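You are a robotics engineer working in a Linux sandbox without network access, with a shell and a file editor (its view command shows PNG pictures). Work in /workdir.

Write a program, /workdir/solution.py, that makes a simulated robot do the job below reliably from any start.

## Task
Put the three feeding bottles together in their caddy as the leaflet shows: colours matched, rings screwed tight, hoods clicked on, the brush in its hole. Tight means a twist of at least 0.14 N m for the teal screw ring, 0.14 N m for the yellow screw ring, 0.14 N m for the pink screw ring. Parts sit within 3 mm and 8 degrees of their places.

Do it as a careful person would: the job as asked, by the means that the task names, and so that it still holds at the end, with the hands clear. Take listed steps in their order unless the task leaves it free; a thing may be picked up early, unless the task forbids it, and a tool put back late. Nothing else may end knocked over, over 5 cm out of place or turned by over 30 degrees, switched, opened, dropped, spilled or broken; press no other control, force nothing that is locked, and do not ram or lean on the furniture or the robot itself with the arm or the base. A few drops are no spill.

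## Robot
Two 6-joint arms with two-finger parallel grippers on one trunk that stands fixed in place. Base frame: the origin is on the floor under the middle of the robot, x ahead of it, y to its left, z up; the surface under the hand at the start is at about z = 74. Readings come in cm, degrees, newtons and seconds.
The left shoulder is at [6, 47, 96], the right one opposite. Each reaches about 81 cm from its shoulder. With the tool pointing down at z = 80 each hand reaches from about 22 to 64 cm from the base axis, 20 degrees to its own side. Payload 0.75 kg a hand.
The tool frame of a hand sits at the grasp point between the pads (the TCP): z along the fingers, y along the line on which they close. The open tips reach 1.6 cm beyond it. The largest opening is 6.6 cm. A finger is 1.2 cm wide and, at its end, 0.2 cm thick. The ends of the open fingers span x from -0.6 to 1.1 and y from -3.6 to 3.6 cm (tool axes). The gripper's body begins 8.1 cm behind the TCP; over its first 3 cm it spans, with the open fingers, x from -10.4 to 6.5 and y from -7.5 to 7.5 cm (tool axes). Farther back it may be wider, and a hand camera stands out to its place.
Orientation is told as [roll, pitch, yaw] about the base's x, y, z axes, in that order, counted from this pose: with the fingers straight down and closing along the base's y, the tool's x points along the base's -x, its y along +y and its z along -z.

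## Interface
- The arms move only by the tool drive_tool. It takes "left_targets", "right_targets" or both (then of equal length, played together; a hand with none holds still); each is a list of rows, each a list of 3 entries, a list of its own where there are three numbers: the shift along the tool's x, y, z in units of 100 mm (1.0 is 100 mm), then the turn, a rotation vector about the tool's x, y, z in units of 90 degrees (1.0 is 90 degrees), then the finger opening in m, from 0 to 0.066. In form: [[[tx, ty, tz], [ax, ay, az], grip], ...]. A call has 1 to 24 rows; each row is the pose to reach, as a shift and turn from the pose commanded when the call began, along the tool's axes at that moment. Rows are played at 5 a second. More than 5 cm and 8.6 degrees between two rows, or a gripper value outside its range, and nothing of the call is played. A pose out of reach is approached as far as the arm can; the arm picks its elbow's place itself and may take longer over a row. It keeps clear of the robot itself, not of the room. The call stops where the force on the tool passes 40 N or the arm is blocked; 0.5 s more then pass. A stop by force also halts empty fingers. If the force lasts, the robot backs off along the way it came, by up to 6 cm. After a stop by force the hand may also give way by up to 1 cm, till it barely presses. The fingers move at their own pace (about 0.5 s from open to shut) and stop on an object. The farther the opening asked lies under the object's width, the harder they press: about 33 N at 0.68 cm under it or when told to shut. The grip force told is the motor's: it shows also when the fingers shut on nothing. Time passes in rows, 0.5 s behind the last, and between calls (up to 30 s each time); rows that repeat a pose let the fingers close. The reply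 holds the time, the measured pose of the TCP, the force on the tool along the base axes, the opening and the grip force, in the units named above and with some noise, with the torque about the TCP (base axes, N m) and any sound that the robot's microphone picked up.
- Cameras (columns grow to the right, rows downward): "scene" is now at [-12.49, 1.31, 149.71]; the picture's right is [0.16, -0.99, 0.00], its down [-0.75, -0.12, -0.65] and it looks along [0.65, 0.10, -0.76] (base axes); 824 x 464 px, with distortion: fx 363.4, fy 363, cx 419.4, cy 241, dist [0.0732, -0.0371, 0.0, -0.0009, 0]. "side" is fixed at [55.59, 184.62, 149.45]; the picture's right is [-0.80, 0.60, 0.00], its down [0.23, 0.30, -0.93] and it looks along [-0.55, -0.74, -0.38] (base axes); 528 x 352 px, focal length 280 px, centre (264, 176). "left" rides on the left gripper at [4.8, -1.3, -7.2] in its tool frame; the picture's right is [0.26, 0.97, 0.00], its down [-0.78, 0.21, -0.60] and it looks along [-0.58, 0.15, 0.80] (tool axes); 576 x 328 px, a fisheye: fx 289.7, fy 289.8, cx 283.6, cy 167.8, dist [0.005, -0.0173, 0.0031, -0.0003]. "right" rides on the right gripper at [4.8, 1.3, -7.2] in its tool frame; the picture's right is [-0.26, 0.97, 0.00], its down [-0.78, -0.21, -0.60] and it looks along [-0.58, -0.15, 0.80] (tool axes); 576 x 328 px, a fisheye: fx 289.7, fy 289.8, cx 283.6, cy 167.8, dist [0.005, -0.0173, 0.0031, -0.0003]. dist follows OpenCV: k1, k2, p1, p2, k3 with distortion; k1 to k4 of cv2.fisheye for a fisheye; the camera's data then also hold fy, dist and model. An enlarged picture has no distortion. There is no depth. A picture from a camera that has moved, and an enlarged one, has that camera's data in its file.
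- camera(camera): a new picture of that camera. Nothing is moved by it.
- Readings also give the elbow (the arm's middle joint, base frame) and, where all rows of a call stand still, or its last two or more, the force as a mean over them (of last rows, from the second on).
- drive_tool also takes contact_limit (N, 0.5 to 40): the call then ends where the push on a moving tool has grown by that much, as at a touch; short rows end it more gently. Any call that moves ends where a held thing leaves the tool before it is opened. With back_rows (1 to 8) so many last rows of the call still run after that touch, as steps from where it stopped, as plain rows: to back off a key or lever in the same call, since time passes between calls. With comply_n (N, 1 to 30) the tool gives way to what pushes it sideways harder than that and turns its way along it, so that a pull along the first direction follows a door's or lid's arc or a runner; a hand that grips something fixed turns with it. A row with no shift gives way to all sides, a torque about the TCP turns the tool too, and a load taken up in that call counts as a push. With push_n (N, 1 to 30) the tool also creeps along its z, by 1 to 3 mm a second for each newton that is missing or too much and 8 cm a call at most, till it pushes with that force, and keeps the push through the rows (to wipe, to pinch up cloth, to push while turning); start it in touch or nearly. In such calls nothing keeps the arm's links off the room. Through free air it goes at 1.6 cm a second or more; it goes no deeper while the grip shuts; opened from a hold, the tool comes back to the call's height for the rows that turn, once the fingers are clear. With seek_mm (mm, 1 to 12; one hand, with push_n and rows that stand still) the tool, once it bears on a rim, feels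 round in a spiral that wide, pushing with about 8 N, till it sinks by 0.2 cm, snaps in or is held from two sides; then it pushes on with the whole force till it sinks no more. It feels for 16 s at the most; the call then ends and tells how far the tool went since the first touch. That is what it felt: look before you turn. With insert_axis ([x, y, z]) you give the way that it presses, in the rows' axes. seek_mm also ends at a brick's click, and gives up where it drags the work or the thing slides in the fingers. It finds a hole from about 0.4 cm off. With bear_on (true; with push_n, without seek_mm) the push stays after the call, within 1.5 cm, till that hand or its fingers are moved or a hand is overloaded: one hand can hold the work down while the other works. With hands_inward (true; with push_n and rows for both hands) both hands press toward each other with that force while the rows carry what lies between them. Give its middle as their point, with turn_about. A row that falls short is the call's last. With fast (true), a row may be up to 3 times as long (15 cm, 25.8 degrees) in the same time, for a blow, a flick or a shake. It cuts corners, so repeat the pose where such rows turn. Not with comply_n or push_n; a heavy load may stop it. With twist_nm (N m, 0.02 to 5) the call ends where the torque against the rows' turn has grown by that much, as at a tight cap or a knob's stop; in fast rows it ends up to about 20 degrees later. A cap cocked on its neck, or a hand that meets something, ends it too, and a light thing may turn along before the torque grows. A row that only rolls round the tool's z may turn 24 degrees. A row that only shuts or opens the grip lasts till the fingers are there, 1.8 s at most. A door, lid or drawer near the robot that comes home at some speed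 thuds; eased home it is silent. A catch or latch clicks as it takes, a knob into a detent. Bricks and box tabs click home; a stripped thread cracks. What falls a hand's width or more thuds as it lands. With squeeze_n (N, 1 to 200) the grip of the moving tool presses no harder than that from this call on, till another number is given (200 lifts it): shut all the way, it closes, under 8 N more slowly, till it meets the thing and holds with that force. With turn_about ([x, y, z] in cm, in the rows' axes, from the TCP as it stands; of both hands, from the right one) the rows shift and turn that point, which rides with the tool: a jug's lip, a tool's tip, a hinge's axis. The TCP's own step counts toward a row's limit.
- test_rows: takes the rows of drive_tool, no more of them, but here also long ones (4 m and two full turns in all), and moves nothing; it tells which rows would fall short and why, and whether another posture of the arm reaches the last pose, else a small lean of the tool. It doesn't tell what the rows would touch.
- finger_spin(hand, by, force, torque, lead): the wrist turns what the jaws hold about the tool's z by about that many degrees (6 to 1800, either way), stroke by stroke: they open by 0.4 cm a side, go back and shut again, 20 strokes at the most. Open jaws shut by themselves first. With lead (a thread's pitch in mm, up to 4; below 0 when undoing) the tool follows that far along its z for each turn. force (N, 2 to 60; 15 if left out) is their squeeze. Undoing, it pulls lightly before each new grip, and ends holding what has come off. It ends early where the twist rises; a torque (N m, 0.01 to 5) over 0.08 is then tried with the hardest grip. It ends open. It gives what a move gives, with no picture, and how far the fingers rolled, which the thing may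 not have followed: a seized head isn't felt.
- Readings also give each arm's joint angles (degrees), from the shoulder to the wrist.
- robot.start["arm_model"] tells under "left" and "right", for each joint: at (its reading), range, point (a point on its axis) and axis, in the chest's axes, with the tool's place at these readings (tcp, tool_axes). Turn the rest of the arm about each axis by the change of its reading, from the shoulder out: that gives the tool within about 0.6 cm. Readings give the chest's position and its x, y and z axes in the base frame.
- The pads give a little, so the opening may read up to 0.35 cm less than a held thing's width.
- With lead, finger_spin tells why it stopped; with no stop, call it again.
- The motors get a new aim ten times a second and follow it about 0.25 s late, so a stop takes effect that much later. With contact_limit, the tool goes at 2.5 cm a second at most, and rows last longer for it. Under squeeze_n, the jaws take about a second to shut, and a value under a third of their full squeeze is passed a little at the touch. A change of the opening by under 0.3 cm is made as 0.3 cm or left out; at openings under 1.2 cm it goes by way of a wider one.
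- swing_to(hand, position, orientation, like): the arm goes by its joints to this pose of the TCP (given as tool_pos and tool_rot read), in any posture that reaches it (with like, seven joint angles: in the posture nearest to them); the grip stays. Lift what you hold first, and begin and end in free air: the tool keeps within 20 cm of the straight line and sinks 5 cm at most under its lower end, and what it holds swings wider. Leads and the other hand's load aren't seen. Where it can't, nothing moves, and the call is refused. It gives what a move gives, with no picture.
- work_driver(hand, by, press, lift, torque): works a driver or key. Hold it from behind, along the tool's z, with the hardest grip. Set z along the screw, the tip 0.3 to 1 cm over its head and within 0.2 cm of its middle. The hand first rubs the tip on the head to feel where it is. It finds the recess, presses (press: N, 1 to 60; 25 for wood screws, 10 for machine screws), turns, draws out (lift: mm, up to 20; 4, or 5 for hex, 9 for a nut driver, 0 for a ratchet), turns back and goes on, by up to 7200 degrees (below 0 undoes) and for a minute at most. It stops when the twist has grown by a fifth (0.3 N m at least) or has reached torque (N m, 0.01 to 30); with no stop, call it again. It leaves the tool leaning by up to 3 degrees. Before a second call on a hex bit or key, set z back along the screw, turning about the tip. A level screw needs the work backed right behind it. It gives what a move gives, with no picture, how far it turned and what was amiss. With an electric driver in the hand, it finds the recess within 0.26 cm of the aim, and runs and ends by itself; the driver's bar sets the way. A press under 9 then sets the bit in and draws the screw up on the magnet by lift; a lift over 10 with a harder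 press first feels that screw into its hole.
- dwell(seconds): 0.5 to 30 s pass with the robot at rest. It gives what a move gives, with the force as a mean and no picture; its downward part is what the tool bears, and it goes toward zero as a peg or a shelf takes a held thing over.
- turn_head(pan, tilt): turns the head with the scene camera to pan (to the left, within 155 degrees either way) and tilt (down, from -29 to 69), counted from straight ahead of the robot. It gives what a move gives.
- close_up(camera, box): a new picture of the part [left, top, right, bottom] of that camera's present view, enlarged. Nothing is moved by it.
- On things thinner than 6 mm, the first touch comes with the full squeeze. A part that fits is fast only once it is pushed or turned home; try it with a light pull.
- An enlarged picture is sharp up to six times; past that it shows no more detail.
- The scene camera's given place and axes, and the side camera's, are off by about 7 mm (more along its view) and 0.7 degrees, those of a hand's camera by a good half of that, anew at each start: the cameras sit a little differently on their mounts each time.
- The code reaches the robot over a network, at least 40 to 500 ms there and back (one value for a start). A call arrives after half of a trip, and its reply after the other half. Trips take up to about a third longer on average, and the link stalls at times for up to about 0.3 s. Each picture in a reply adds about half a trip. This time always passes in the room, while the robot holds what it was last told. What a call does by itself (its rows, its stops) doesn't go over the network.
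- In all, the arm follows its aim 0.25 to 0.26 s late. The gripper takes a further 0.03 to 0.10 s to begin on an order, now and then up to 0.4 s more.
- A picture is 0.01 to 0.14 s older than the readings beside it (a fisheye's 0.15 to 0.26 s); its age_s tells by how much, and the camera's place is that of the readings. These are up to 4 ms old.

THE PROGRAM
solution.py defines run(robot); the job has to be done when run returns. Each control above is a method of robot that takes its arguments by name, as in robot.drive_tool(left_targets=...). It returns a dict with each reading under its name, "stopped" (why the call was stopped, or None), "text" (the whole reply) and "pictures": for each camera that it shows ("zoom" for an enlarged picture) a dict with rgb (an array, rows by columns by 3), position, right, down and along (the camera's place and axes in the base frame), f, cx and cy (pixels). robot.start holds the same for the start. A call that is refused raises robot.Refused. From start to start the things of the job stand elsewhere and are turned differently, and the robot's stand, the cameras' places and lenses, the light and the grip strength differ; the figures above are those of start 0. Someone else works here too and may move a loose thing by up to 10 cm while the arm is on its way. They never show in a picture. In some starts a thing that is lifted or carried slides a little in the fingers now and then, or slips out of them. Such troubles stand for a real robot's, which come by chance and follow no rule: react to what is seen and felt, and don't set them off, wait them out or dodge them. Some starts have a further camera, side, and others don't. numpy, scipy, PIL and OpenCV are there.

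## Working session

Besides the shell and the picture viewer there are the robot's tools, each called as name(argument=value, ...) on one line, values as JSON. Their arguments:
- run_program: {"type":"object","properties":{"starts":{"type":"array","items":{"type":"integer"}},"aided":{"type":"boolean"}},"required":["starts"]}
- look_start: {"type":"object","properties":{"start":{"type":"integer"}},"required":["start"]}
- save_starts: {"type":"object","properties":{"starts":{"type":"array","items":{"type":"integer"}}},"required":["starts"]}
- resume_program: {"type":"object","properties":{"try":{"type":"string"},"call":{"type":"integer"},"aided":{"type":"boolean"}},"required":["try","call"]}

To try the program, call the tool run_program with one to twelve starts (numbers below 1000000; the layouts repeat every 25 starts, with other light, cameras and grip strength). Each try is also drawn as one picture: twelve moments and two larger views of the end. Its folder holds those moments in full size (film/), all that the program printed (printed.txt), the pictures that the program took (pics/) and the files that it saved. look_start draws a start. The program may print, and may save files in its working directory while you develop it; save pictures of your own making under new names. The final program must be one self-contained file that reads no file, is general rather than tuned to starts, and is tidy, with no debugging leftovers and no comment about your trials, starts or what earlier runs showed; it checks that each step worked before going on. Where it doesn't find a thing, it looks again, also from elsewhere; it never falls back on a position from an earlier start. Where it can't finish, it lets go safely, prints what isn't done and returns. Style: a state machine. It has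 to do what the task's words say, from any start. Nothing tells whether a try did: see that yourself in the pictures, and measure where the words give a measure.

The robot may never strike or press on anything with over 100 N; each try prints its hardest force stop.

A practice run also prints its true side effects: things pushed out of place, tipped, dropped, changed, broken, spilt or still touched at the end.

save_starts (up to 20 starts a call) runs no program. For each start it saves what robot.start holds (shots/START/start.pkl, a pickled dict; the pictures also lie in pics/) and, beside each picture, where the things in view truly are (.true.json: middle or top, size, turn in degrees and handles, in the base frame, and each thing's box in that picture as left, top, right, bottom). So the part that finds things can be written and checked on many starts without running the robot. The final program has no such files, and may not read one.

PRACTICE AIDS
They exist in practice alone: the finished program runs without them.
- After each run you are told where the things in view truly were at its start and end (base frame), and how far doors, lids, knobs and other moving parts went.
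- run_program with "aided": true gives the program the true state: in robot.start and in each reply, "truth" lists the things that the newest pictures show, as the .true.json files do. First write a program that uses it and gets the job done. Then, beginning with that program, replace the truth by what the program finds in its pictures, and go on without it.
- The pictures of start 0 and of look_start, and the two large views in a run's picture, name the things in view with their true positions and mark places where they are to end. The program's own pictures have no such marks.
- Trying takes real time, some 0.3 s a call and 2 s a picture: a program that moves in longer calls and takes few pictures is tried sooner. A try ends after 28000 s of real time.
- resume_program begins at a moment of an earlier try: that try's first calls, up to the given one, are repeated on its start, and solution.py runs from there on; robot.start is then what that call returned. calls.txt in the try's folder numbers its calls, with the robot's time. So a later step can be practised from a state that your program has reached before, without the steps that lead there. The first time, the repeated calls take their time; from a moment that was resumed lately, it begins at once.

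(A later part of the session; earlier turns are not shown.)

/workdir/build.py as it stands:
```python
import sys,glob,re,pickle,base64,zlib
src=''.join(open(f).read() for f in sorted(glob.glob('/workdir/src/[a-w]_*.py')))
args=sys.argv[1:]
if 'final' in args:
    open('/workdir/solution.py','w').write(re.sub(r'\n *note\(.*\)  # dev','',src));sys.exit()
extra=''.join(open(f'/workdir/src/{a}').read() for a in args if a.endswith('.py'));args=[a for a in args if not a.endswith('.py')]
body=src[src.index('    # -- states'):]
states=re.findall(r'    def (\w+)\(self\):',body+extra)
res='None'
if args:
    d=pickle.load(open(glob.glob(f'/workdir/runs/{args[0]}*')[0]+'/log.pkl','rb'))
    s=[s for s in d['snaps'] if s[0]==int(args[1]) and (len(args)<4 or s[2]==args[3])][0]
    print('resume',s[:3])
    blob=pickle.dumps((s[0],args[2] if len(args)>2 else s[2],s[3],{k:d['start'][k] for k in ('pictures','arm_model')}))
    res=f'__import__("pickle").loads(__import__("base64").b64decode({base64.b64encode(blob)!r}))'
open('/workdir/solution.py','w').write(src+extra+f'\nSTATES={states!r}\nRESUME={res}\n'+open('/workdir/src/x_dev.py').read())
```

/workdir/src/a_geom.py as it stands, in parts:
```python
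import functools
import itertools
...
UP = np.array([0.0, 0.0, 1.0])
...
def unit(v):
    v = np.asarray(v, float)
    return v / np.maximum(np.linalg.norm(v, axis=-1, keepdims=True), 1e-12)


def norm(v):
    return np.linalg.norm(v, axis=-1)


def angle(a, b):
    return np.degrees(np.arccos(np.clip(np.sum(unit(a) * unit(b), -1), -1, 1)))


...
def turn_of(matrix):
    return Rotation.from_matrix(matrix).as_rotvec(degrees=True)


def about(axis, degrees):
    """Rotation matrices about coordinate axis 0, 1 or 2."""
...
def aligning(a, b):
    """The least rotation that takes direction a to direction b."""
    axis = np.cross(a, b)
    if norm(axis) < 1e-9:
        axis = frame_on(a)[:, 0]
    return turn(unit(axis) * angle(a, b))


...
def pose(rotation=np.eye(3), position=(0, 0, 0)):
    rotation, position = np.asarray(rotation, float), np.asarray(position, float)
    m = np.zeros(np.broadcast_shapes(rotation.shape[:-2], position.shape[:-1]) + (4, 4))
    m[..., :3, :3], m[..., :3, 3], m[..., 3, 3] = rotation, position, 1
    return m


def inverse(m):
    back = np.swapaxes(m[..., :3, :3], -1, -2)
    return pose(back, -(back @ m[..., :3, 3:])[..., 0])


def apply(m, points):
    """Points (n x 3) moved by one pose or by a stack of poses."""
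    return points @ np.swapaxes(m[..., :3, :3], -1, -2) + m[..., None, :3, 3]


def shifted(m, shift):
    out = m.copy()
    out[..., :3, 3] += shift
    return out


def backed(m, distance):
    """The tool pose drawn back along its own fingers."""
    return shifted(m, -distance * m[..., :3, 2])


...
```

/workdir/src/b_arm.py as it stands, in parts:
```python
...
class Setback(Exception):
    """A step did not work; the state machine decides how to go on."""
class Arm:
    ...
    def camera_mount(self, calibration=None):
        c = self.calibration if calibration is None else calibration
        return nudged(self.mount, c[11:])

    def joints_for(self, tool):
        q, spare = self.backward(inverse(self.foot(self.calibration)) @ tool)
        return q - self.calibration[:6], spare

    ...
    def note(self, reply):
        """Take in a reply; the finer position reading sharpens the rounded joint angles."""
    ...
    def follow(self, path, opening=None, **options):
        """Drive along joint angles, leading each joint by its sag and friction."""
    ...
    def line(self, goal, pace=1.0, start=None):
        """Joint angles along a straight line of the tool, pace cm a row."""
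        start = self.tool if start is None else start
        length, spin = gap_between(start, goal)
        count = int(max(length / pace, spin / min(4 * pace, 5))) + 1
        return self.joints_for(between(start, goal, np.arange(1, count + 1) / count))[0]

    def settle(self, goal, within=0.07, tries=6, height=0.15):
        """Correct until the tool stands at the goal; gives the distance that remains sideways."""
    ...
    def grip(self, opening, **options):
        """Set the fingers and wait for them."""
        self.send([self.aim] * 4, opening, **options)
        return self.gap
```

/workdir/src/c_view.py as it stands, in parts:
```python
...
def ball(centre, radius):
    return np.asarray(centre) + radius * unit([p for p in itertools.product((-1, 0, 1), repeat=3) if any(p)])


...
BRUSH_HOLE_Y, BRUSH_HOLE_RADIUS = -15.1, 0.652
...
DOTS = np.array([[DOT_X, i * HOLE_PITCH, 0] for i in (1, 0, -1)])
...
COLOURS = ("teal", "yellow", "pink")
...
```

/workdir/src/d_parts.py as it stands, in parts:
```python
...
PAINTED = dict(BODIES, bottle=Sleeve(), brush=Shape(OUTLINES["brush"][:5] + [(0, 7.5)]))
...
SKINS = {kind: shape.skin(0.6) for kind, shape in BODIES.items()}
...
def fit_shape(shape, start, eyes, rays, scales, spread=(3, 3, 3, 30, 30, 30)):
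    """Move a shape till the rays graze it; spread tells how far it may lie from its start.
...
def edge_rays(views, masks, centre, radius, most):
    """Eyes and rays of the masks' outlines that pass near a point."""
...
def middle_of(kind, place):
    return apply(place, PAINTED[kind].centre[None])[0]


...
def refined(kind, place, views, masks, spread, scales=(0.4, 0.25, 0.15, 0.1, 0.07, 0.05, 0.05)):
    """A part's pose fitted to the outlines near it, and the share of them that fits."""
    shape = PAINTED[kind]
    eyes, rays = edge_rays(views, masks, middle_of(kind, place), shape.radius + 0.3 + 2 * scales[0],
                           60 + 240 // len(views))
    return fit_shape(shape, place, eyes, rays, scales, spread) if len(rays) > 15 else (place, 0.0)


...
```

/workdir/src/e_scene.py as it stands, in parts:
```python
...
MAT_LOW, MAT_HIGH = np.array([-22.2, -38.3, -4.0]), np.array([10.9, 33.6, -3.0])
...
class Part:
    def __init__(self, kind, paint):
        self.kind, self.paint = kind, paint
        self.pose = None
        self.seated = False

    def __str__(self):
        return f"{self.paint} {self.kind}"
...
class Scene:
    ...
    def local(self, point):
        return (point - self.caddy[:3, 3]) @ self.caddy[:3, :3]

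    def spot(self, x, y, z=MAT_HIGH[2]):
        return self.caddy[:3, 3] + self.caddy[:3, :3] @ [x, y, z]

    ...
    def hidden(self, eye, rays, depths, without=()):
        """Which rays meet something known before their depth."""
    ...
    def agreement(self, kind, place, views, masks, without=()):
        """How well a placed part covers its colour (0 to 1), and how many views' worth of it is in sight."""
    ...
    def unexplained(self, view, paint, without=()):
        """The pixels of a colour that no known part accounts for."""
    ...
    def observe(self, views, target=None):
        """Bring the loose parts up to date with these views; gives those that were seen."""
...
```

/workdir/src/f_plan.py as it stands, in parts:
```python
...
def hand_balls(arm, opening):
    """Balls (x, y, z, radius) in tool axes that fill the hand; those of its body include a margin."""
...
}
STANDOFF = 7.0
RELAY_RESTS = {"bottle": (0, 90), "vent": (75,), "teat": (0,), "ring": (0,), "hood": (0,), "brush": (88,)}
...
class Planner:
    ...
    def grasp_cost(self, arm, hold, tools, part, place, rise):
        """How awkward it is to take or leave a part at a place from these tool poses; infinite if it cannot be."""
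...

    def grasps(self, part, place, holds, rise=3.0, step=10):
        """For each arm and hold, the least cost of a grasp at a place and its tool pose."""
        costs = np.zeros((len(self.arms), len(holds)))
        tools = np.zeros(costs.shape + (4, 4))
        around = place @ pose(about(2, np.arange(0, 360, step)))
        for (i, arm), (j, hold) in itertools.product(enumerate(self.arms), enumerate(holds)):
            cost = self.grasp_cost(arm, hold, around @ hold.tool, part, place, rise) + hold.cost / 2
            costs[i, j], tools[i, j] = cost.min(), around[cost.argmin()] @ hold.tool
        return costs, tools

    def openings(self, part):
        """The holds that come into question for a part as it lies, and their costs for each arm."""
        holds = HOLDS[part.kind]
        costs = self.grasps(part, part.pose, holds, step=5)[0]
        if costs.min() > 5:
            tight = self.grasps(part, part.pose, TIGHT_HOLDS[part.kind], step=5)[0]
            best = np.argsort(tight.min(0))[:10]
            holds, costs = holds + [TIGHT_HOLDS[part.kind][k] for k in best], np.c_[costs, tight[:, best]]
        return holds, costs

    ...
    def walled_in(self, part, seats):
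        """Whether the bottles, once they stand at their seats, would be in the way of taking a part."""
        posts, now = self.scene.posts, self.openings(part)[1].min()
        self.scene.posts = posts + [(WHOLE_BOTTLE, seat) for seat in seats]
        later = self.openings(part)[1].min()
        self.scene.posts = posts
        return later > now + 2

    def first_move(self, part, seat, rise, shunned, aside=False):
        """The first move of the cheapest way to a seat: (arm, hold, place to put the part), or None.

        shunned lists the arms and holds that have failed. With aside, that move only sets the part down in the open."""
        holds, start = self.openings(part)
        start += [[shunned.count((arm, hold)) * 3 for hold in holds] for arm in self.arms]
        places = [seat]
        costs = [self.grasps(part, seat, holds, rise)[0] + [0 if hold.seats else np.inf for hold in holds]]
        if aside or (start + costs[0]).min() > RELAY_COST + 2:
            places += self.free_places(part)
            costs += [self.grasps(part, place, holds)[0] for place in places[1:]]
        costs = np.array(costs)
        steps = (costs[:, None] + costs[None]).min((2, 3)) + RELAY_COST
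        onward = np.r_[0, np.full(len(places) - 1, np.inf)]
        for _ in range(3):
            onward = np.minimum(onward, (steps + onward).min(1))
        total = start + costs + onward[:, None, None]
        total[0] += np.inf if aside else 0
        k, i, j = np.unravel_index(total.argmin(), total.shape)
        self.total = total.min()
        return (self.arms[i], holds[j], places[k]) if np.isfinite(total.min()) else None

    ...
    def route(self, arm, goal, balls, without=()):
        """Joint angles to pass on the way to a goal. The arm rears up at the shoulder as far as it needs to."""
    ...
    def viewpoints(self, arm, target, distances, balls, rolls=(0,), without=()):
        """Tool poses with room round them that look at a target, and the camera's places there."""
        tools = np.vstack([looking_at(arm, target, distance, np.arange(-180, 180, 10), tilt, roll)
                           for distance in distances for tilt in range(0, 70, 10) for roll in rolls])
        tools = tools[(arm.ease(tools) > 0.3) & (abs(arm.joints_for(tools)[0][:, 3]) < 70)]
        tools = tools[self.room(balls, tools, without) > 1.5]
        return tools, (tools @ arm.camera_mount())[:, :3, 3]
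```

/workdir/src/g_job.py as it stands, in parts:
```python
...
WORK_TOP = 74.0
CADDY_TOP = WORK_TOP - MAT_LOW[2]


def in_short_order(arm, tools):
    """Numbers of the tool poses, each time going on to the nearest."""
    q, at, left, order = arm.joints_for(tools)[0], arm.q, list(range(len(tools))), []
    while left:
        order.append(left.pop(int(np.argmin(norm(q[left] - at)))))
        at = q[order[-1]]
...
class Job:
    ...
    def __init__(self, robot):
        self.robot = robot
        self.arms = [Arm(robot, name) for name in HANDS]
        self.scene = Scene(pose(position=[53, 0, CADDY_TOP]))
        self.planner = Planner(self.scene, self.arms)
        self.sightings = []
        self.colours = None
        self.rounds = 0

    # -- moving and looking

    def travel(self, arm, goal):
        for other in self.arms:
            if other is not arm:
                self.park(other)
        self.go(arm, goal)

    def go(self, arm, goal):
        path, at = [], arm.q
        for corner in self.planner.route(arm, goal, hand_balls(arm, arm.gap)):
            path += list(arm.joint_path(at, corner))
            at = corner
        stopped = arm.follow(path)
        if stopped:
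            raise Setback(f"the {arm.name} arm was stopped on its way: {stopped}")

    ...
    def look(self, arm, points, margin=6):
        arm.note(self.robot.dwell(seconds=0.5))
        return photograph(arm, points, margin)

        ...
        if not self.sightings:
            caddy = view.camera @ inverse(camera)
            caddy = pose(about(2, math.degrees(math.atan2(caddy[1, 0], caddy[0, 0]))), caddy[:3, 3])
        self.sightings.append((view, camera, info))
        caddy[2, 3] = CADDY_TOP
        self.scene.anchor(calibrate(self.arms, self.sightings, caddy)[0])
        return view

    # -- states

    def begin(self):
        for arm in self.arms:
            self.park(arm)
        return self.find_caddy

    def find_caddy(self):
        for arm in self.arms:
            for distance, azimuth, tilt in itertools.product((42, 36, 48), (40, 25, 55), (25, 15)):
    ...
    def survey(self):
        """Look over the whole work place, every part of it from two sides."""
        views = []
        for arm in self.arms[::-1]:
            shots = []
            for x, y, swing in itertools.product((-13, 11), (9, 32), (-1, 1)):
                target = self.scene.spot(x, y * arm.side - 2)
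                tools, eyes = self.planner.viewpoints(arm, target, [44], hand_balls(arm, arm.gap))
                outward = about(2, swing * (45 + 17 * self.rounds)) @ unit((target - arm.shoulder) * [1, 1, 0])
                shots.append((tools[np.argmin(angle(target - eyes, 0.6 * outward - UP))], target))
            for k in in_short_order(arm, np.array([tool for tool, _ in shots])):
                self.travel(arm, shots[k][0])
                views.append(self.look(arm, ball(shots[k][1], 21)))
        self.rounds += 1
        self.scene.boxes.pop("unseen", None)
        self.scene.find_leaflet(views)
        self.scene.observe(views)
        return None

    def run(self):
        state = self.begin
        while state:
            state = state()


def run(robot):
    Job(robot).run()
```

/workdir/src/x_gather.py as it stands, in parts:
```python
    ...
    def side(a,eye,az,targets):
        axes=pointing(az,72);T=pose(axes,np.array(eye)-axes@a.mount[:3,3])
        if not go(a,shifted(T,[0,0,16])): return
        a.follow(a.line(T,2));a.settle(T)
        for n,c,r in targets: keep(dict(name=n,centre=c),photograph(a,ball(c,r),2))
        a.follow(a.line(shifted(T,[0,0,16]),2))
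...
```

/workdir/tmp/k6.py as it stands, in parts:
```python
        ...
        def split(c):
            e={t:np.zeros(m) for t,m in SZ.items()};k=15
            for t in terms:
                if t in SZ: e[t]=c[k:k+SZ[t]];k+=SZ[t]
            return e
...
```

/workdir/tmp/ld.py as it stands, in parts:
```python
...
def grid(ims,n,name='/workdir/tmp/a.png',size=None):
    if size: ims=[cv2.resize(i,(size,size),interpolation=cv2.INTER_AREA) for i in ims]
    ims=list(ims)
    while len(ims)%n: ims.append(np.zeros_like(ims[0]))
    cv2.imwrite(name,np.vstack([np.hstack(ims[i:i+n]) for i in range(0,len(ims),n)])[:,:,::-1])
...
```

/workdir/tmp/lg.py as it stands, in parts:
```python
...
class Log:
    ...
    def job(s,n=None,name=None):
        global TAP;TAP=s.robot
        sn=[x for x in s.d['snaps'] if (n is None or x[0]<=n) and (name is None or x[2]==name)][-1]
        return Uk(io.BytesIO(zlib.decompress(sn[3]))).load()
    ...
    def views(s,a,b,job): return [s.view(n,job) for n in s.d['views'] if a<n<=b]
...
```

```bash
cd /workdir && python3 - <<'EOF'
import re
p='src/f_plan.py';s=open(p).read()
s=s.replace('''        self.total = total.min()
''','')
s=s.replace('''    def grasps(self, part, place, holds, rise=3.0, step=10):
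        """For each arm and hold, the least cost of a grasp at a place and its tool pose."""
        costs = np.zeros((len(self.arms), len(holds)))
        tools = np.zeros(costs.shape + (4, 4))
        around = place @ pose(about(2, np.arange(0, 360, step)))
        for (i, arm), (j, hold) in itertools.product(enumerate(self.arms), enumerate(holds)):
            cost = self.grasp_cost(arm, hold, around @ hold.tool, part, place, rise) + hold.cost / 2
            costs[i, j], tools[i, j] = cost.min(), around[cost.argmin()] @ hold.tool
        return costs, tools
''','''    def grasps(self, part, place, holds, rise=LIFT, step=10):
        """For each arm and hold, the least cost of a grasp at a place."""
        around = place @ pose(about(2, np.arange(0, 360, step)))
        return np.array([[self.grasp_cost(arm, hold, around @ hold.tool, part, place, rise).min() + hold.cost / 2
                          for hold in holds] for arm in self.arms])

    def grasp(self, arm, hold, part, place, rise=LIFT, near=None):
        """The best tool pose for a hold at a place; with near, one that differs little from that pose."""
        tools = place @ pose(about(2, np.arange(0, 360, 2.5))) @ hold.tool
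        cost = self.grasp_cost(arm, hold, tools, part, place, rise)
        if near is not None:
            cost += norm(turn_of(tools[:, :3, :3] @ near[:3, :3].T)) / 12
        if not np.isfinite(cost.min()):
            raise Setback(f"there is no room for the {arm.name} hand at the {part}")
        return tools[cost.argmin()]
''')
s=s.replace("holds, step=5)[0]","holds, step=5)").replace("TIGHT_HOLDS[part.kind], step=5)[0]","TIGHT_HOLDS[part.kind], step=5)")
s=s.replace("self.grasps(part, seat, holds, rise)[0]","self.grasps(part, seat, holds, rise)").replace("self.grasps(part, place, holds)[0]","self.grasps(part, place, holds)")
s=s.replace("STANDOFF = 7.0","STANDOFF, LIFT = 7.0, 3.0")
open(p,'w').write(s)
p='src/a_geom.py';s=open(p).read()
s=s.replace("import functools","import collections\nimport copy\nimport functools")
open(p,'w').write(s)

p='src/g_job.py';s=open(p).read()
s=s.replace('''CADDY_TOP = WORK_TOP - MAT_LOW[2]
''','''CADDY_TOP = WORK_TOP - MAT_LOW[2]
# For each kind of part: the height of its seat over the caddy's top, how far over the seat it is clear
# of everything, how far over the seat it first meets its guide, and the squeeze that it is held with.
Fitting = collections.namedtuple("Fitting", "height rise entry squeeze")
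FITTINGS = {"bottle": Fitting(-2.8, 4.5, 2.8, 25), "vent": Fitting(1.8, 7.5, 0.9, 14),
            "teat": Fitting(8.3, 2.5, 1.1, 8), "ring": Fitting(7.2, 6.0, 1.2, 20),
            "hood": Fitting(8.4, 5.0, 0.8, 12), "brush": Fitting(-2.8, 4.5, 2.8, 20)}
''')
s=s.replace('''        self.rounds = 0

''','''        self.rounds = 0
        self.shunned = collections.defaultdict(list)
        self.part = self.arm = self.hold = self.place = self.hole = None
        self.held = None
        self.views = []

''')
s=s.replace('''        for corner in self.planner.route(arm, goal, hand_balls(arm, arm.gap)):
''','''        balls, without = hand_balls(arm, arm.gap), []
        if arm is self.arm and self.held is not None:
            load = apply(self.held, SKINS[self.part.kind][::3])
            balls, without = np.vstack([balls, np.c_[load, np.full(len(load), 0.3)]]), [self.part]
        for corner in self.planner.route(arm, goal, balls, without):
''')
s=s.replace('''    # -- states
''','''    def slide(self, goal, pace=1.0, **options):
        """Move the working hand along a straight line."""
        stopped = self.arm.follow(self.arm.line(goal, pace), **options)
        if stopped:
            raise Setback(f"the {self.arm.name} hand was stopped at the {self.part}: {stopped}")

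    def look_at_part(self, arm=None):
        return self.look(arm or self.arm, ball(self.part.middle, PAINTED[self.part.kind].radius + 2.5))

    def seat(self, kind, hole):
        along = BRUSH_HOLE_Y if kind == "brush" else DOTS[hole, 1]
        return pose(position=self.scene.spot(0, along, FITTINGS[kind].height))

    def hole_for(self, part):
        """The hole of a part's colour, or else the nearest one that lacks such a part."""
        if part.paint in COLOURS:
            return self.colours.index(part.paint)
        taken = [other.hole for other in self.scene.parts if other.kind == part.kind and other.seated]
        return min(set(range(3)) - set(taken), key=lambda hole: abs(DOTS[hole, 1] - self.scene.local(part.middle)[1]))

    def side_view(self, tool):
        """A tool pose that shows the part clearly, from another side than the hand at that pose does."""
        arm, part = self.arm, self.part
        tools, eyes = self.planner.viewpoints(arm, part.middle, (19, 25), hand_balls(arm, arm.gap),
                                              (self.hold.roll - 30, self.hold.roll + 30))
        if not len(tools):
            return None
        apart = angle(eyes - part.middle, (tool @ arm.camera_mount())[:3, 3] - part.middle)
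        cost = abs(apart - 50) / 10 + norm(arm.joints_for(tools)[0] - arm.joints_for(tool)[0]) / 50
        order = np.argsort(cost)[:25]
        points = ball(part.middle, 1.5)
        cost = [cost[k] + 6 * self.scene.hidden(eyes[k], unit(points - eyes[k]), norm(points - eyes[k]) - 1.5,
                                                [part, "mat"]).mean() for k in order]
        return tools[order[np.argmin(cost)]]

    def follow_part(self, view):
        """Sharpen the part's pose with one more view; false if it is no longer where it was."""
        part, scene = self.part, self.scene
        self.views.append(view)
        masks = [scene.unexplained(view, part.paint, [part]) for view in self.views]
        place, share = refined(part.kind, part.pose, self.views, masks, (1, 1, 0.3, 6, 6, 6))
        cover, sight = scene.agreement(part.kind, place, self.views[-1:], masks[-1:], [part])
        note("follow", part, place[:3, 3], place[:3, 2], f"moved {middle_of(part.kind, place) - part.middle} share {share:.2f} cover {cover:.2f} sight {sight:.2f}")  # dev
        if cover < 0.64 and sight > 0.15:
            return False
        part.pose = place
        return True

    def look_in_hand(self):
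        """Measure how the part sits between the fingers."""
        arm, part, shape = self.arm, self.part, PAINTED[self.part.kind]
        part.pose = arm.tool @ self.held
        view = self.look(arm, ball(part.middle, shape.radius + 1))
        mask = self.scene.unexplained(view, part.paint, [part])
        eyes, rays = edge_rays([view], [mask], part.middle, shape.radius + 1.2, 400)
        if len(rays) < 30:
            raise Setback(f"the {part} does not show in the hand")
        held, share = fit_shape(shape, self.held, apply(inverse(view.tool), eyes), rays @ view.tool[:3, :3],
                                (0.5, 0.3, 0.2, 0.12, 0.08, 0.05, 0.04, 0.04), (0.4, 0.15, 0.4, 2, 6, 2))
        cover = self.scene.agreement(part.kind, view.tool @ held, [view], [mask], [part])[0]
        note("in hand", held[:3, 3], held[:3, 2], f"moved {held[:3, 3] - self.held[:3, 3]} {angle(held[:3, 2], self.held[:3, 2]):.1f} share {share:.2f} cover {cover:.2f} gap {arm.gap}")  # dev
        self.held = held
        self.hold = copy.copy(self.hold)
        self.hold.tool = inverse(held)

    # -- states
''')
s=s.replace('''        self.scene.observe(views)
        return None
''','''        self.scene.observe(views)
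        return self.choose

    def choose(self):
        """Take the next part in the leaflet's order, and plan its first move."""
        scene, planner = self.scene, self.planner
        loose = [part for part in scene.parts if not part.seated]
        if not loose:
            return None
        due = [part for part in loose if part.kind == loose[0].kind and part.pose is not None]
        if not due:
            return self.survey
        if due[0].kind == "bottle":
            seats = [self.seat("bottle", self.hole_for(part)) for part in due]
            behind = [part for part in loose if part.pose is not None and scene.local(part.middle)[0] > 0]
            walled = [part for part in behind if planner.walled_in(part, seats)]
            due = [part for part in walled if part not in due] + sorted(due, key=lambda part: part not in walled)
        for part in due:
            hole = self.hole_for(part)
            seat = self.seat(part.kind, hole)
            move = planner.first_move(part, seat, FITTINGS[part.kind].rise, self.shunned[part],
                                      aside=part.kind != loose[0].kind)
            if move:
                self.part, (self.arm, self.hold, self.place) = part, move
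                self.hole = hole if self.place is seat else None
                note("move", part, self.arm.name, self.hold.slant, self.hold.roll, self.hold.width, "hole", self.hole, self.place[:3, 3])  # dev
                return self.inspect
        raise Setback(f"no way was found to take a {due[0].kind}")

    def inspect(self):
        """Look at the part from the side, and then from where the fingers will come."""
        arm, part = self.arm, self.part
        self.views = []
        tool = self.planner.grasp(arm, self.hold, part, part.pose)
        aside = self.side_view(backed(tool, STANDOFF))
        if aside is not None:
            self.travel(arm, aside)
            if not self.follow_part(self.look_at_part()):
                raise Setback(f"the {part} is not where it was")
        arm.opening = self.hold.opening
        tool = self.planner.grasp(arm, self.hold, part, part.pose, near=tool)
        self.travel(arm, backed(tool, STANDOFF))
        if not self.follow_part(self.look_at_part()):
            raise Setback(f"the {part} is not where it was")
        return self.take

    def take(self):
        """Bring the fingers round the part, shut them and lift."""
        arm, part, hold = self.arm, self.part, self.hold
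        tool = self.planner.grasp(arm, hold, part, part.pose, near=arm.tool)
        self.slide(backed(tool, 3.2))
        if not self.follow_part(self.look_at_part()):
            raise Setback(f"the {part} is not where it was")
        tool = self.planner.grasp(arm, hold, part, part.pose, near=arm.tool)
        arm.settle(backed(tool, 3.0), 0.12, 2)
        self.slide(tool, 0.6)
        miss = arm.settle(tool, 0.1, 3)
        gap = arm.grip(0, squeeze_n=FITTINGS[part.kind].squeeze)
        note(f"gripped {gap} of {hold.width} miss {miss:.2f}", arm.tool[:3, 3] - tool[:3, 3])  # dev
        if not hold.width - 1.0 < gap < hold.width + 0.5 or gap < 0.25:
            raise Setback(f"the fingers missed the {part}")
        held = inverse(arm.tool) @ part.pose
        self.held = pose(aligning(held[:3, 2], held[:3, 2] * [1, 0, 1]) @ held[:3, :3], held[:3, 3] * [1, 0, 1])
        self.slide(shifted(arm.tool, LIFT * UP))
        self.look_in_hand()
        return self.carry

    def carry(self):
        """Bring the part over its place."""
        rise = LIFT if self.hole is None else FITTINGS[self.part.kind].rise
        tool = self.planner.grasp(self.arm, self.hold, self.part, self.place, rise)
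        self.travel(self.arm, shifted(tool, rise * UP))
        self.look_in_hand()
        return self.lower

    def lower(self):
        """Set the part down on its place."""
        arm, part = self.arm, self.part
        entry = 0 if self.hole is None else FITTINGS[part.kind].entry
        tool = self.planner.grasp(arm, self.hold, part, self.place, 0, near=arm.tool)
        arm.settle(shifted(tool, (arm.tool[2, 3] - tool[2, 3]) * UP), 0.15, 2, 0.5)
        self.slide(shifted(tool, (entry + 0.5) * UP), 0.7)
        miss = arm.settle(shifted(tool, (entry + 0.4) * UP))
        self.slide(shifted(tool, -0.3 * UP), 0.3)
        arm.note(self.robot.dwell(seconds=0.5))
        note(f"lowered, miss {miss:.2f}", arm.tool[:3, 3] - tool[:3, 3], arm.reply[arm.name + "_contact_force"])  # dev
        part.pose = arm.tool @ self.held
        return self.release

    def release(self):
        """Open the fingers, draw them back and see where the part has come to rest."""
        arm, part = self.arm, self.part
        self.held = None
        arm.grip(self.hold.opening)
        self.slide(backed(arm.tool, STANDOFF))
        self.views = []
        self.follow_part(self.look_at_part())
        note("rests", part.pose[:3, 3] - self.place[:3, 3], angle(part.pose[:3, 2], self.place[:3, 2]))  # dev
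        if self.hole is not None:
            part.pose, part.seated, part.hole = self.place, True, self.hole
        if part.kind == "ring" and part.seated:
            return None
        return self.choose
''')
open(p,'w').write(s)
p='src/e_scene.py';s=open(p).read()
s=s.replace('''        self.seated = False
''','''        self.seated = False
        self.hole = None
''')
open(p,'w').write(s)
EOF
python3 build.py && python3 -c "import solution"
```

```text
(no output)
```

run_program(starts=[0], aided=true)

```text
start 0: the program ran to its end; ended at 551 s after 300 calls; force stops 0; side effects: none; picture: runs/009_start0/film.png
truly, at the start (base frame, cm): teal feeding bottle middle [40.5, 35.3, 80.4], turned 12.0 degrees; vent tube middle [32.1, 26.1, 76.3], turned -54.0 degrees; bottle teat middle [27.5, 2.9, 77.0], turned 100.0 degrees; yellow feeding bottle middle [57.8, 29.1, 80.4], turned -167.0 degrees; vent tube middle [56.0, 38.3, 77.7], turned -57.0 degrees; bottle teat middle [33.8, 34.8, 77.0], turned -97.0 degrees; pink feeding bottle middle [46.3, 20.1, 80.4], turned 60.0 degrees; vent tube middle [59.6, 8.9, 75.7], turned 51.0 degrees; bottle teat middle [39.0, -1.7, 77.0], turned 107.0 degrees; teat brush middle [33.5, -13.0, 80.9], turned -90.0 degrees; teal screw ring middle [49.7, -21.0, 76.3], turned 115.0 degrees; teal teat hood middle [42.5, -31.8, 77.1], turned -55.0 degrees; yellow screw ring middle [28.1, -20.2, 76.3], turned 105.0 degrees; yellow teat hood middle [49.4, -41.9, 76.1], turned 116.0 degrees; pink screw ring middle [39.6, -23.1, 76.3], turned -112.0 degrees; pink teat hood middle [56.7, -32.9, 77.1], turned 59.0 degrees
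truly, at the end (base frame, cm): teal feeding bottle middle [48.6, 10.3, 81.1], turned 145.0 degrees; vent tube middle [32.2, 25.9, 76.3], turned -54.0 degrees; bottle teat middle [27.5, 2.9, 77.0], turned 100.0 degrees; yellow feeding bottle middle [48.7, 1.8, 81.1], turned 153.0 degrees; vent tube middle [56.0, 38.3, 77.7], turned -57.0 degrees; bottle teat middle [33.8, 34.8, 77.0], turned -97.0 degrees; pink feeding bottle middle [48.7, -6.8, 81.1], turned 42.0 degrees; vent tube middle [48.6, 10.3, 84.0], turned -8.0 degrees; bottle teat middle [39.0, -1.7, 77.0], turned 107.0 degrees; teat brush middle [33.5, -13.0, 80.9], turned -90.0 degrees; teal screw ring middle [49.7, -21.0, 76.3], turned 115.0 degrees; teal teat hood middle [42.5, -31.8, 77.1], turned -56.0 degrees; yellow screw ring middle [28.1, -20.2, 76.3], turned 105.0 degrees; yellow teat hood middle [49.4, -41.9, 76.1], turned 116.0 degrees; pink screw ring middle [39.6, -23.1, 76.3], turned -113.0 degrees; pink teat hood middle [56.7, -32.9, 77.1], turned 59.0 degrees
Traceback (most recent call last):
  File "solution.py", line 1673, in run
    try: job.run()
         ~~~~~~~^^
  File "solution.py", line 1599, in run
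    state = state()
  File "solution.py", line 1658, in g
    try: return f(self)
                ~^^^^^^
  File "solution.py", line 1542, in take
    self.slide(backed(tool, 3.2))
    ~~~~~~~~~~^^^^^^^^^^^^^^^^^^^
  File "solution.py", line 1380, in slide
    stopped = self.arm.follow(self.arm.line(goal, pace), **options)
  File "solution.py", line 275, in follow
    return self.send(aims, opening, **options)
           ~~~~~~~~~^^^^^^^^^^^^^^^^^^^^^^^^^^
  File "solution.py", line 258, in send
    reply = self.robot.drive_tool(**{self.name + "_targets": rows}, **options)
  File "solution.py", line 1617, in call
    r = f(**kw)
Refused: row 1 steps farther than a row can; nothing moved

calls 300 time 550 cpu 54 views 76
```

```bash
cd /workdir && cat runs/009_start0/notes.txt | cut -c1-220
```

```text
[0 0s] STATE begin 
[2 4s] STATE find_caddy 
[96 186s] STATE survey 
[147 267s] STATE choose 
[147 267s] move teal bottle left 35 0 5.4 hole 0 [48.2  10.51 75.27]
[147 267s] STATE inspect teal bottle
[150 303s] follow teal bottle [40.03 35.44 75.19] [0.01 0.02 1.  ] moved [ 0.01 -0.03  0.13] share 0.87 cover 0.98 sight 1.00
[153 307s] follow teal bottle [39.99 35.38 75.14] [-0.01  0.02  1.  ] moved [-0.09 -0.07 -0.06] share 0.70 cover 0.94 sight 1.00
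[153 307s] STATE take teal bottle
[156 310s] follow teal bottle [39.95 35.42 75.11] [-0.01  0.01  1.  ] moved [-0.04  0.02 -0.03] share 0.73 cover 0.99 sight 1.00
[161 316s] gripped 5.22 of 5.4 miss 0.06 [ 0.02 -0.07  0.18]
[164 319s] in hand [3.92 0.04 5.77] [-0.57  0.   -0.82] moved [-0.04  0.04  0.15] 0.2 share 0.89 cover 0.97 gap 5.22
[164 319s] STATE carry teal bottle
[168 331s] in hand [3.92 0.01 5.77] [-0.57  0.01 -0.82] moved [-0.   -0.03  0.  ] 0.4 share 0.82 cover 0.96 gap 5.22
[168 331s] STATE lower teal bottle
[173 338s] lowered, miss 0.02 [ 0.26 -0.18  0.43] [-0.5, 1.5, 9.3]
[173 338s] STATE release teal bottle
[177 344s] follow teal bottle [48.62 10.2  75.64] [-0.02  0.01  1.  ] moved [ 0.04 -0.06 -0.07] share 0.47 cover 0.98 sight 0.68
[177 344s] rests [ 0.41 -0.31  0.37] 1.3218359998873666
[177 344s] STATE choose teal bottle
[177 344s] move yellow bottle left 25 0 5.4 hole 1 [48.25  2.01 75.27]
[177 344s] STATE inspect yellow bottle
[180 352s] follow yellow bottle [57.38 29.15 75.02] [-0.   -0.01  1.  ] moved [ 0.04 -0.36 -0.13] share 0.88 cover 0.97 sight 1.00
[184 360s] follow yellow bottle [57.38 29.42 75.32] [-0. -0.  1.] moved [-0.   0.3  0.3] share 0.72 cover 0.96 sight 1.00
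[184 360s] STATE take yellow bottle
[187 363s] follow yellow bottle [57.39 29.43 75.32] [-0.  0.  1.] moved [0.01 0.   0.  ] share 0.73 cover 0.92 sight 1.00
[190 368s] gripped 5.22 of 5.4 miss 0.03 [ 0.13 -0.02  0.08]
[193 370s] in hand [3.01 0.09 6.3 ] [-0.43 -0.01 -0.9 ] moved [-0.12  0.09  0.27] 0.5 share 0.86 cover 0.98 gap 5.22
[193 370s] STATE carry yellow bottle
[197 378s] in hand [3.02 0.05 6.36] [-0.43 -0.   -0.9 ] moved [ 0.01 -0.04  0.06] 0.5 share 0.72 cover 0.95 gap 5.22
[197 378s] STATE lower yellow bottle
[202 385s] lowered, miss 0.02 [ 0.15 -0.18  0.46] [-0.4, 1.7, 8.3]
[202 385s] STATE release yellow bottle
[206 390s] follow yellow bottle [48.59  1.85 75.85] [-0.04  0.    1.  ] moved [0.05 0.07 0.12] share 0.46 cover 0.94 sight 0.64
[206 390s] rests [ 0.33 -0.16  0.58] 2.2566382064047477
[206 390s] STATE choose yellow bottle
[206 390s] move pink bottle left 45 0 5.4 hole 2 [48.3  -6.49 75.27]
[206 390s] STATE inspect pink bottle
[210 403s] follow pink bottle [45.89 20.36 75.21] [-0.01  0.01  1.  ] moved [-0.01 -0.03  0.11] share 0.42 cover 0.81 sight 1.00
[214 412s] follow pink bottle [45.9  20.33 75.28] [-0.02 -0.    1.  ] moved [-0.   -0.05  0.07] share 0.52 cover 0.92 sight 0.85
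[214 412s] STATE take pink bottle
[217 414s] follow pink bottle [45.9  20.31 75.31] [-0.02 -0.    1.  ] moved [-0.   -0.02  0.03] share 0.59 cover 0.93 sight 0.88
[220 419s] gripped 5.25 of 5.4 miss 0.09 [ 0.22 -0.19  0.16]
[223 421s] in hand [4.84 0.08 4.82] [-0.71 -0.   -0.7 ] moved [-0.15  0.08  0.22] 0.4 share 0.88 cover 0.98 gap 5.25
[223 421s] STATE carry pink bottle
[227 430s] in hand [4.84 0.09 4.82] [-0.71 -0.01 -0.7 ] moved [0.   0.01 0.  ] 0.3 share 0.84 cover 0.99 gap 5.22
[227 430s] STATE lower pink bottle
[232 437s] lowered, miss 0.06 [ 0.14 -0.13  0.63] [-0.8, 1.0, 8.9]
[232 437s] STATE release pink bottle
[236 442s] follow pink bottle [48.59 -6.58 75.9 ] [-0.02 -0.    1.  ] moved [ 0.06  0.03 -0.01] share 0.48 cover 0.99 sight 0.73
[236 442s] rests [ 0.29 -0.09  0.63] 1.3705793726756672
[236 442s] STATE choose pink bottle
[236 442s] move purple vent left 105 0 0.8 hole None [35.01 15.06 75.43]
[236 442s] STATE inspect purple vent
[240 462s] follow purple vent [55.95 10.57 75.48] [ 0.9  -0.42  0.11] moved [ 0.02 -0.26  0.12] share 0.81 cover 0.95 sight 0.99
[243 469s] follow purple vent [55.96 10.75 75.55] [ 0.9  -0.43  0.1 ] moved [-0.02  0.13  0.03] share 0.81 cover 0.97 sight 0.87
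[243 469s] STATE take purple vent
[246 472s] follow purple vent [55.94 10.76 75.55] [ 0.9  -0.43  0.1 ] moved [-0.02  0.01  0.  ] share 0.81 cover 0.97 sight 0.66
[249 477s] gripped 0.7 of 0.8 miss 0.09 [-0.   -0.05 -0.05]
[252 479s] in hand [ 4.26 -0.03 -0.09] [-0.95  0.01  0.31] moved [ 0.01 -0.03 -0.13] 2.8 share 0.94 cover 0.94 gap 0.67
[252 479s] STATE carry purple vent
[256 489s] in hand [ 4.25 -0.03 -0.1 ] [-0.95  0.01  0.3 ] moved [-0.01  0.   -0.01] 0.3 share 0.97 cover 1.00 gap 0.67
[256 489s] STATE lower purple vent
[260 494s] lowered, miss 0.03 [ 0.32 -0.23  0.02] [-4.4, 2.6, 3.8]
[260 494s] STATE release purple vent
[264 499s] follow purple vent [35.29 14.78 75.28] [-0.49 -0.83  0.26] moved [-0.06 -0.03 -0.15] share 0.78 cover 0.92 sight 0.82
[264 499s] rests [ 0.29 -0.28 -0.15] 0.4232000853938207
[264 499s] STATE choose purple vent
[264 499s] move purple vent left 35 0 2.1 hole 0 [48.2  10.51 79.87]
[264 499s] STATE inspect purple vent
[267 503s] follow purple vent [35.31 14.86 75.29] [-0.49 -0.83  0.26] moved [0.02 0.08 0.01] share 0.80 cover 0.94 sight 0.96
[270 507s] follow purple vent [35.31 14.89 75.37] [-0.49 -0.84  0.25] moved [0.   0.02 0.04] share 0.85 cover 0.95 sight 1.00
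[270 507s] STATE take purple vent
[273 510s] follow purple vent [35.31 14.9  75.38] [-0.49 -0.84  0.25] moved [0.   0.   0.01] share 0.86 cover 0.95 sight 1.00
[278 517s] gripped 2.0 of 2.1 miss 0.03 [0.04 0.04 0.21]
[281 520s] in hand [4.4  0.02 7.21] [-0.58  0.   -0.81] moved [-0.03  0.02  0.03] 0.2 share 0.91 cover 0.96 gap 2.0
[281 520s] STATE carry purple vent
[285 528s] in hand [4.4  0.05 7.24] [-0.59 -0.   -0.81] moved [0.   0.03 0.02] 0.3 share 0.89 cover 0.94 gap 2.0
[285 528s] STATE lower purple vent
[289 535s] lowered, miss 0.04 [ 0.35 -0.15  0.55] [-0.8, 0.3, 8.6]
[289 535s] STATE release purple vent
[293 540s] follow purple vent [48.33 10.45 80.36] [-0.01  0.01  1.  ] moved [-0.34  0.15 -0.07] share 0.81 cover 0.93 sight 0.91
[293 540s] rests [ 0.13 -0.06  0.49] 0.6281884260574104
[293 540s] STATE choose purple vent
[293 540s] move purple vent left 25 0 2.1 hole 1 [48.25  2.01 79.87]
[293 540s] STATE inspect purple vent
[296 545s] follow purple vent [34.57 28.4  75.3 ] [-0.75 -0.61  0.25] moved [ 0.23 -0.25 -0.03] share 0.81 cover 0.91 sight 1.00
[299 550s] follow purple vent [34.55 28.41 75.35] [-0.75 -0.62  0.24] moved [-0.02  0.    0.02] share 0.80 cover 0.97 sight 1.00
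[299 550s] STATE take purple vent
```

View /workdir/runs/009_start0/film.png

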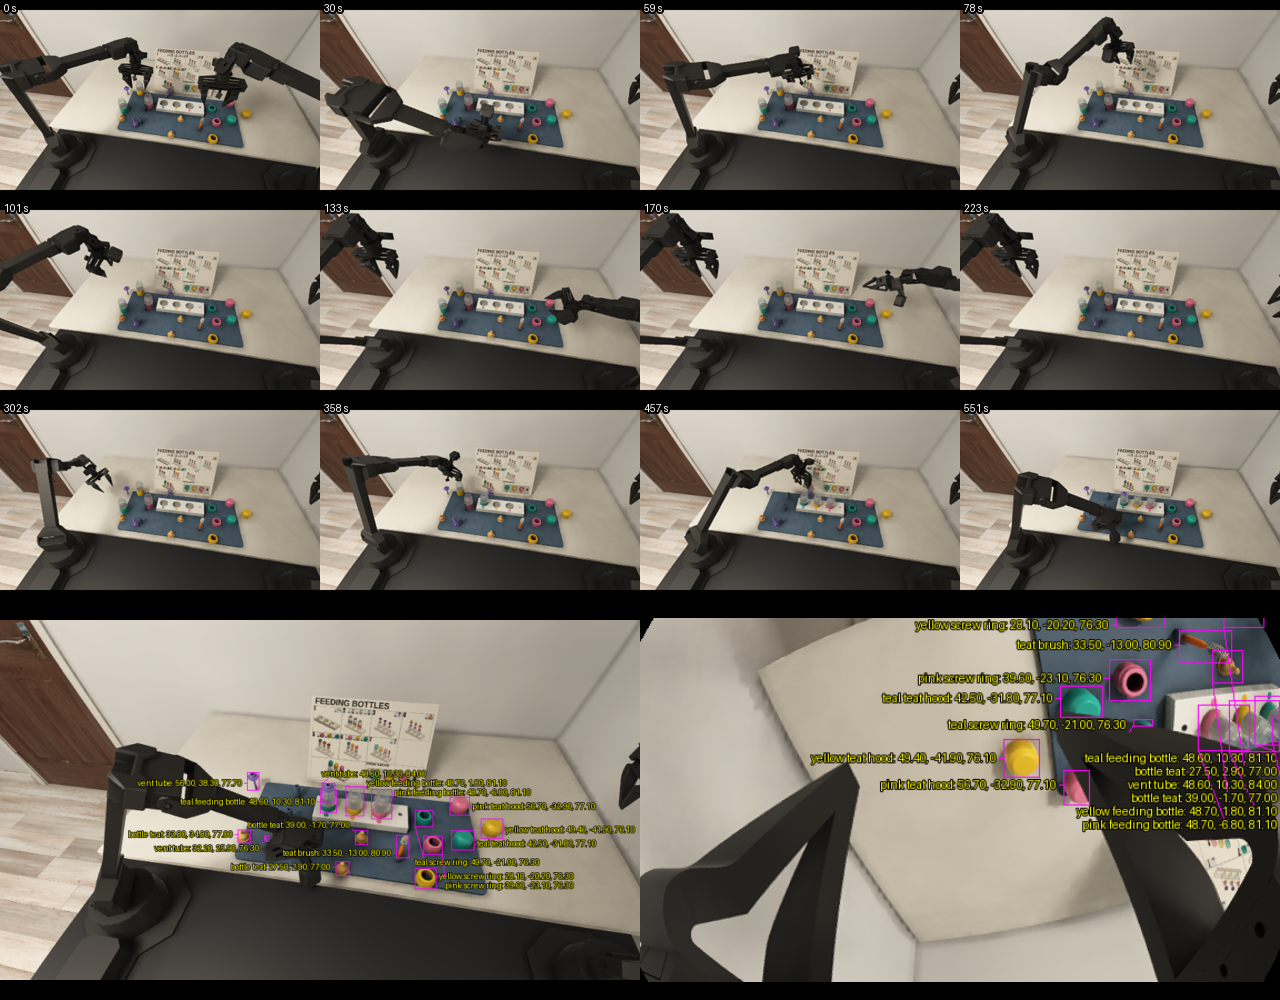

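```bash
cd /workdir/tmp && export OMP_NUM_THREADS=1 OPENBLAS_NUM_THREADS=1 && cat > t16.py <<'EOF'
from lg import *
L=Log(9,0);j=L.job(299,'take');a=j.arm
print(a.q,a.aim,a.tool[:3,3],a.limits.T)
for n in (296,297,298): print(n,L.calls[n][1:3],L.calls[n][3]['text'][:900],'\n')
ims=[]
for n in (150,153,156,164,168,177,252,264,273,281,285,293,296,299):
    jj=L.job(n+ (0 if n in(164,168,252,281,285,153,299) else 6));v=L.view(n,jj);ims.append(v.rgb[::-1,::-1])
grid(ims,5,size=300)
EOF
python3 t16.py
```

```text
[ 68.27  30.13 105.41 -30.41  75.09 -52.3 ] [ 78.39  38.46  99.53 -40.53  83.77 -62.07] [26.82 21.11 82.44] [[-175. -104.    2. -175. -105. -175.]
 [ 175.   70.  178.  175.  126.  175.]]
296 ('close_up', {'camera': 'left', 'box': [185, 0, 388, 160]}) 2.39 times; it has an f, cx and cy of its own 

297 ('drive_tool', {'left_targets': 23}) time: 549.4
left_tool_pos: [27.26, 20.04, 82.22]
left_tool_rot: [-15.0, 37.3, -141.7]
left_contact_force: [-1.7, 6.4, 0.7]
left_torque: [-0.21, 0.06, 0.01]
left_finger_gap: 3.89
left_grasp_force: 0.1
left_joint angles: [68.3, 30.1, 0.0, 105.4, -30.4, 75.1, -52.3]
left_elbow: [13.5, 28.21, 119.0]
left hand out of reach, approached as far as the arm can: row 17 (row 17: the arm would meet the robot's body; short by 0.4 cm and 3.0 degrees)
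right_tool_pos: [28.01, -47.45, 112.26]
right_tool_rot: [-2.4, -0.9, -3.1]
right_contact_force: [0.5, 0.2, -0.6]
right_torque: [-0.01, -0.02, -0.01]
right_finger_gap: 6.59
right_grasp_force: 0.1
right_joint angles: [1.1, -25.4, 0.0, 102.8, -2.5, 102.0, 3.6]
right_elbow: [-1.49, -47.09, 125.6]
left joints allow a turn about the tool's z of: [120.0, -220.0]
chest position: [-0.01, -0.0, 96.01]
chest axes: [[1.0, 0.0, 0.0], [0.0, 1.0, 0.0], [0.0, 0.0, 1.0]]
 

298 ('dwell', {'seconds': 0.5}) time: 550.5
left_tool_pos: [27.27, 20.02, 82.22]
left_tool_rot: [-15.0, 37.4, -141.7]
left_contact_force: [-2.7, 6.5, 2.0]
left_mean force: [-1.79, 5.48, 1.78]
left_torque: [-0.23, 0.05, 0.01]
left_finger_gap: 3.89
left_grasp_force: 0.1
left_joint angles: [68.3, 30.1, 0.0, 105.4, -30.4, 75.1, -52.3]
left_elbow: [13.5, 28.21, 119.0]
right_tool_pos: [28.02, -47.45, 112.26]
right_tool_rot: [-2.4, -0.9, -3.1]
right_contact_force: [-0.4, -0.2, 0.7]
right_mean force: [-0.34, 0.04, 0.13]
right_torque: [0.01, -0.01, -0.01]
right_finger_gap: 6.59
right_grasp_force: 0.1
right_joint angles: [1.1, -25.4, 0.0, 102.8, -2.5, 102.0, 3.6]
right_elbow: [-1.49, -47.09, 125.6]
chest position: [-0.01, -0.0, 96.01]
chest axes: [[1.0, 0.0, 0.0], [0.0, 1.0, 0.0], [0.0, 0.0, 1.0]]
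head pan, tilt: [9.0, 49.1] 
```

View /workdir/tmp/a.png

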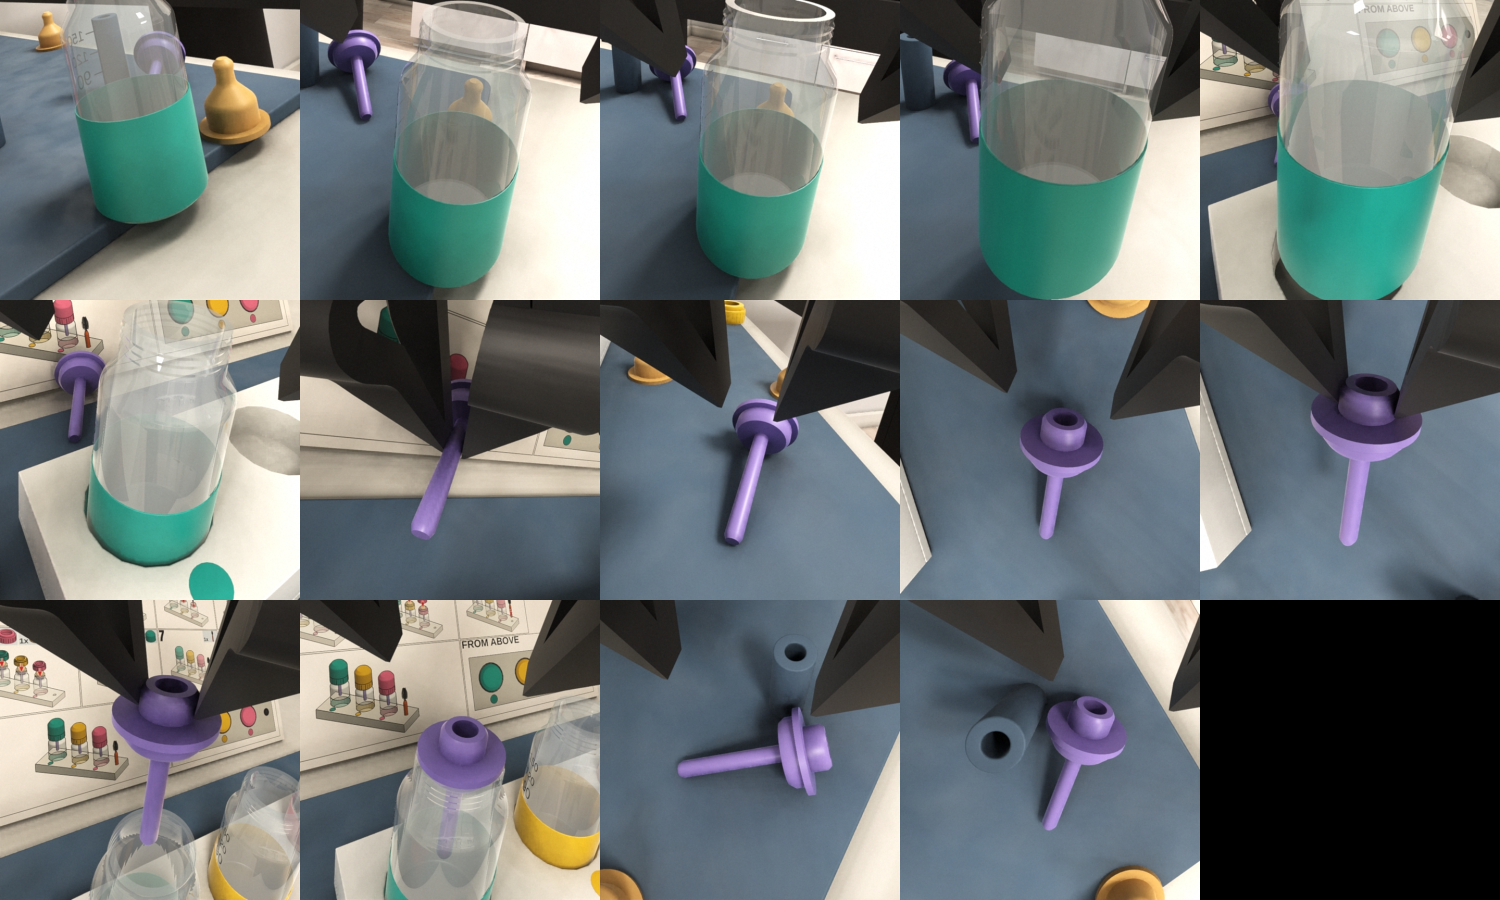

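```bash
cd /workdir && python3 -c "
import cv2,glob,numpy as np
fs=sorted(glob.glob('shots/*/pics/*side.png'))
print(len(fs))
ims=[cv2.resize(cv2.imread(f),None,fx=1.4,fy=1.4) for f in fs[:4]]
ims=[(255*(i/255.)**.6).astype(np.uint8) for i in ims]
cv2.imwrite('tmp/a.png',np.vstack([np.hstack(ims[:2]),np.hstack(ims[2:4])]))"
grep -l "out of reach" runs/00[89]*/log.pkl; python3 - <<'EOF'
import pickle,glob
for f in sorted(glob.glob('/workdir/runs/008*/log.pkl')):
    d=pickle.load(open(f,'rb'))
    for c in d['log']:
        for l in c[3]['text'].split('\n'):
            if 'out of reach' in l or 'blocked' in l: print(f[14:26],c[0],l,c[3]['left_tool_pos'],c[3]['right_tool_pos'])
EOF
```

```text
25
runs/009_start0/log.pkl
```

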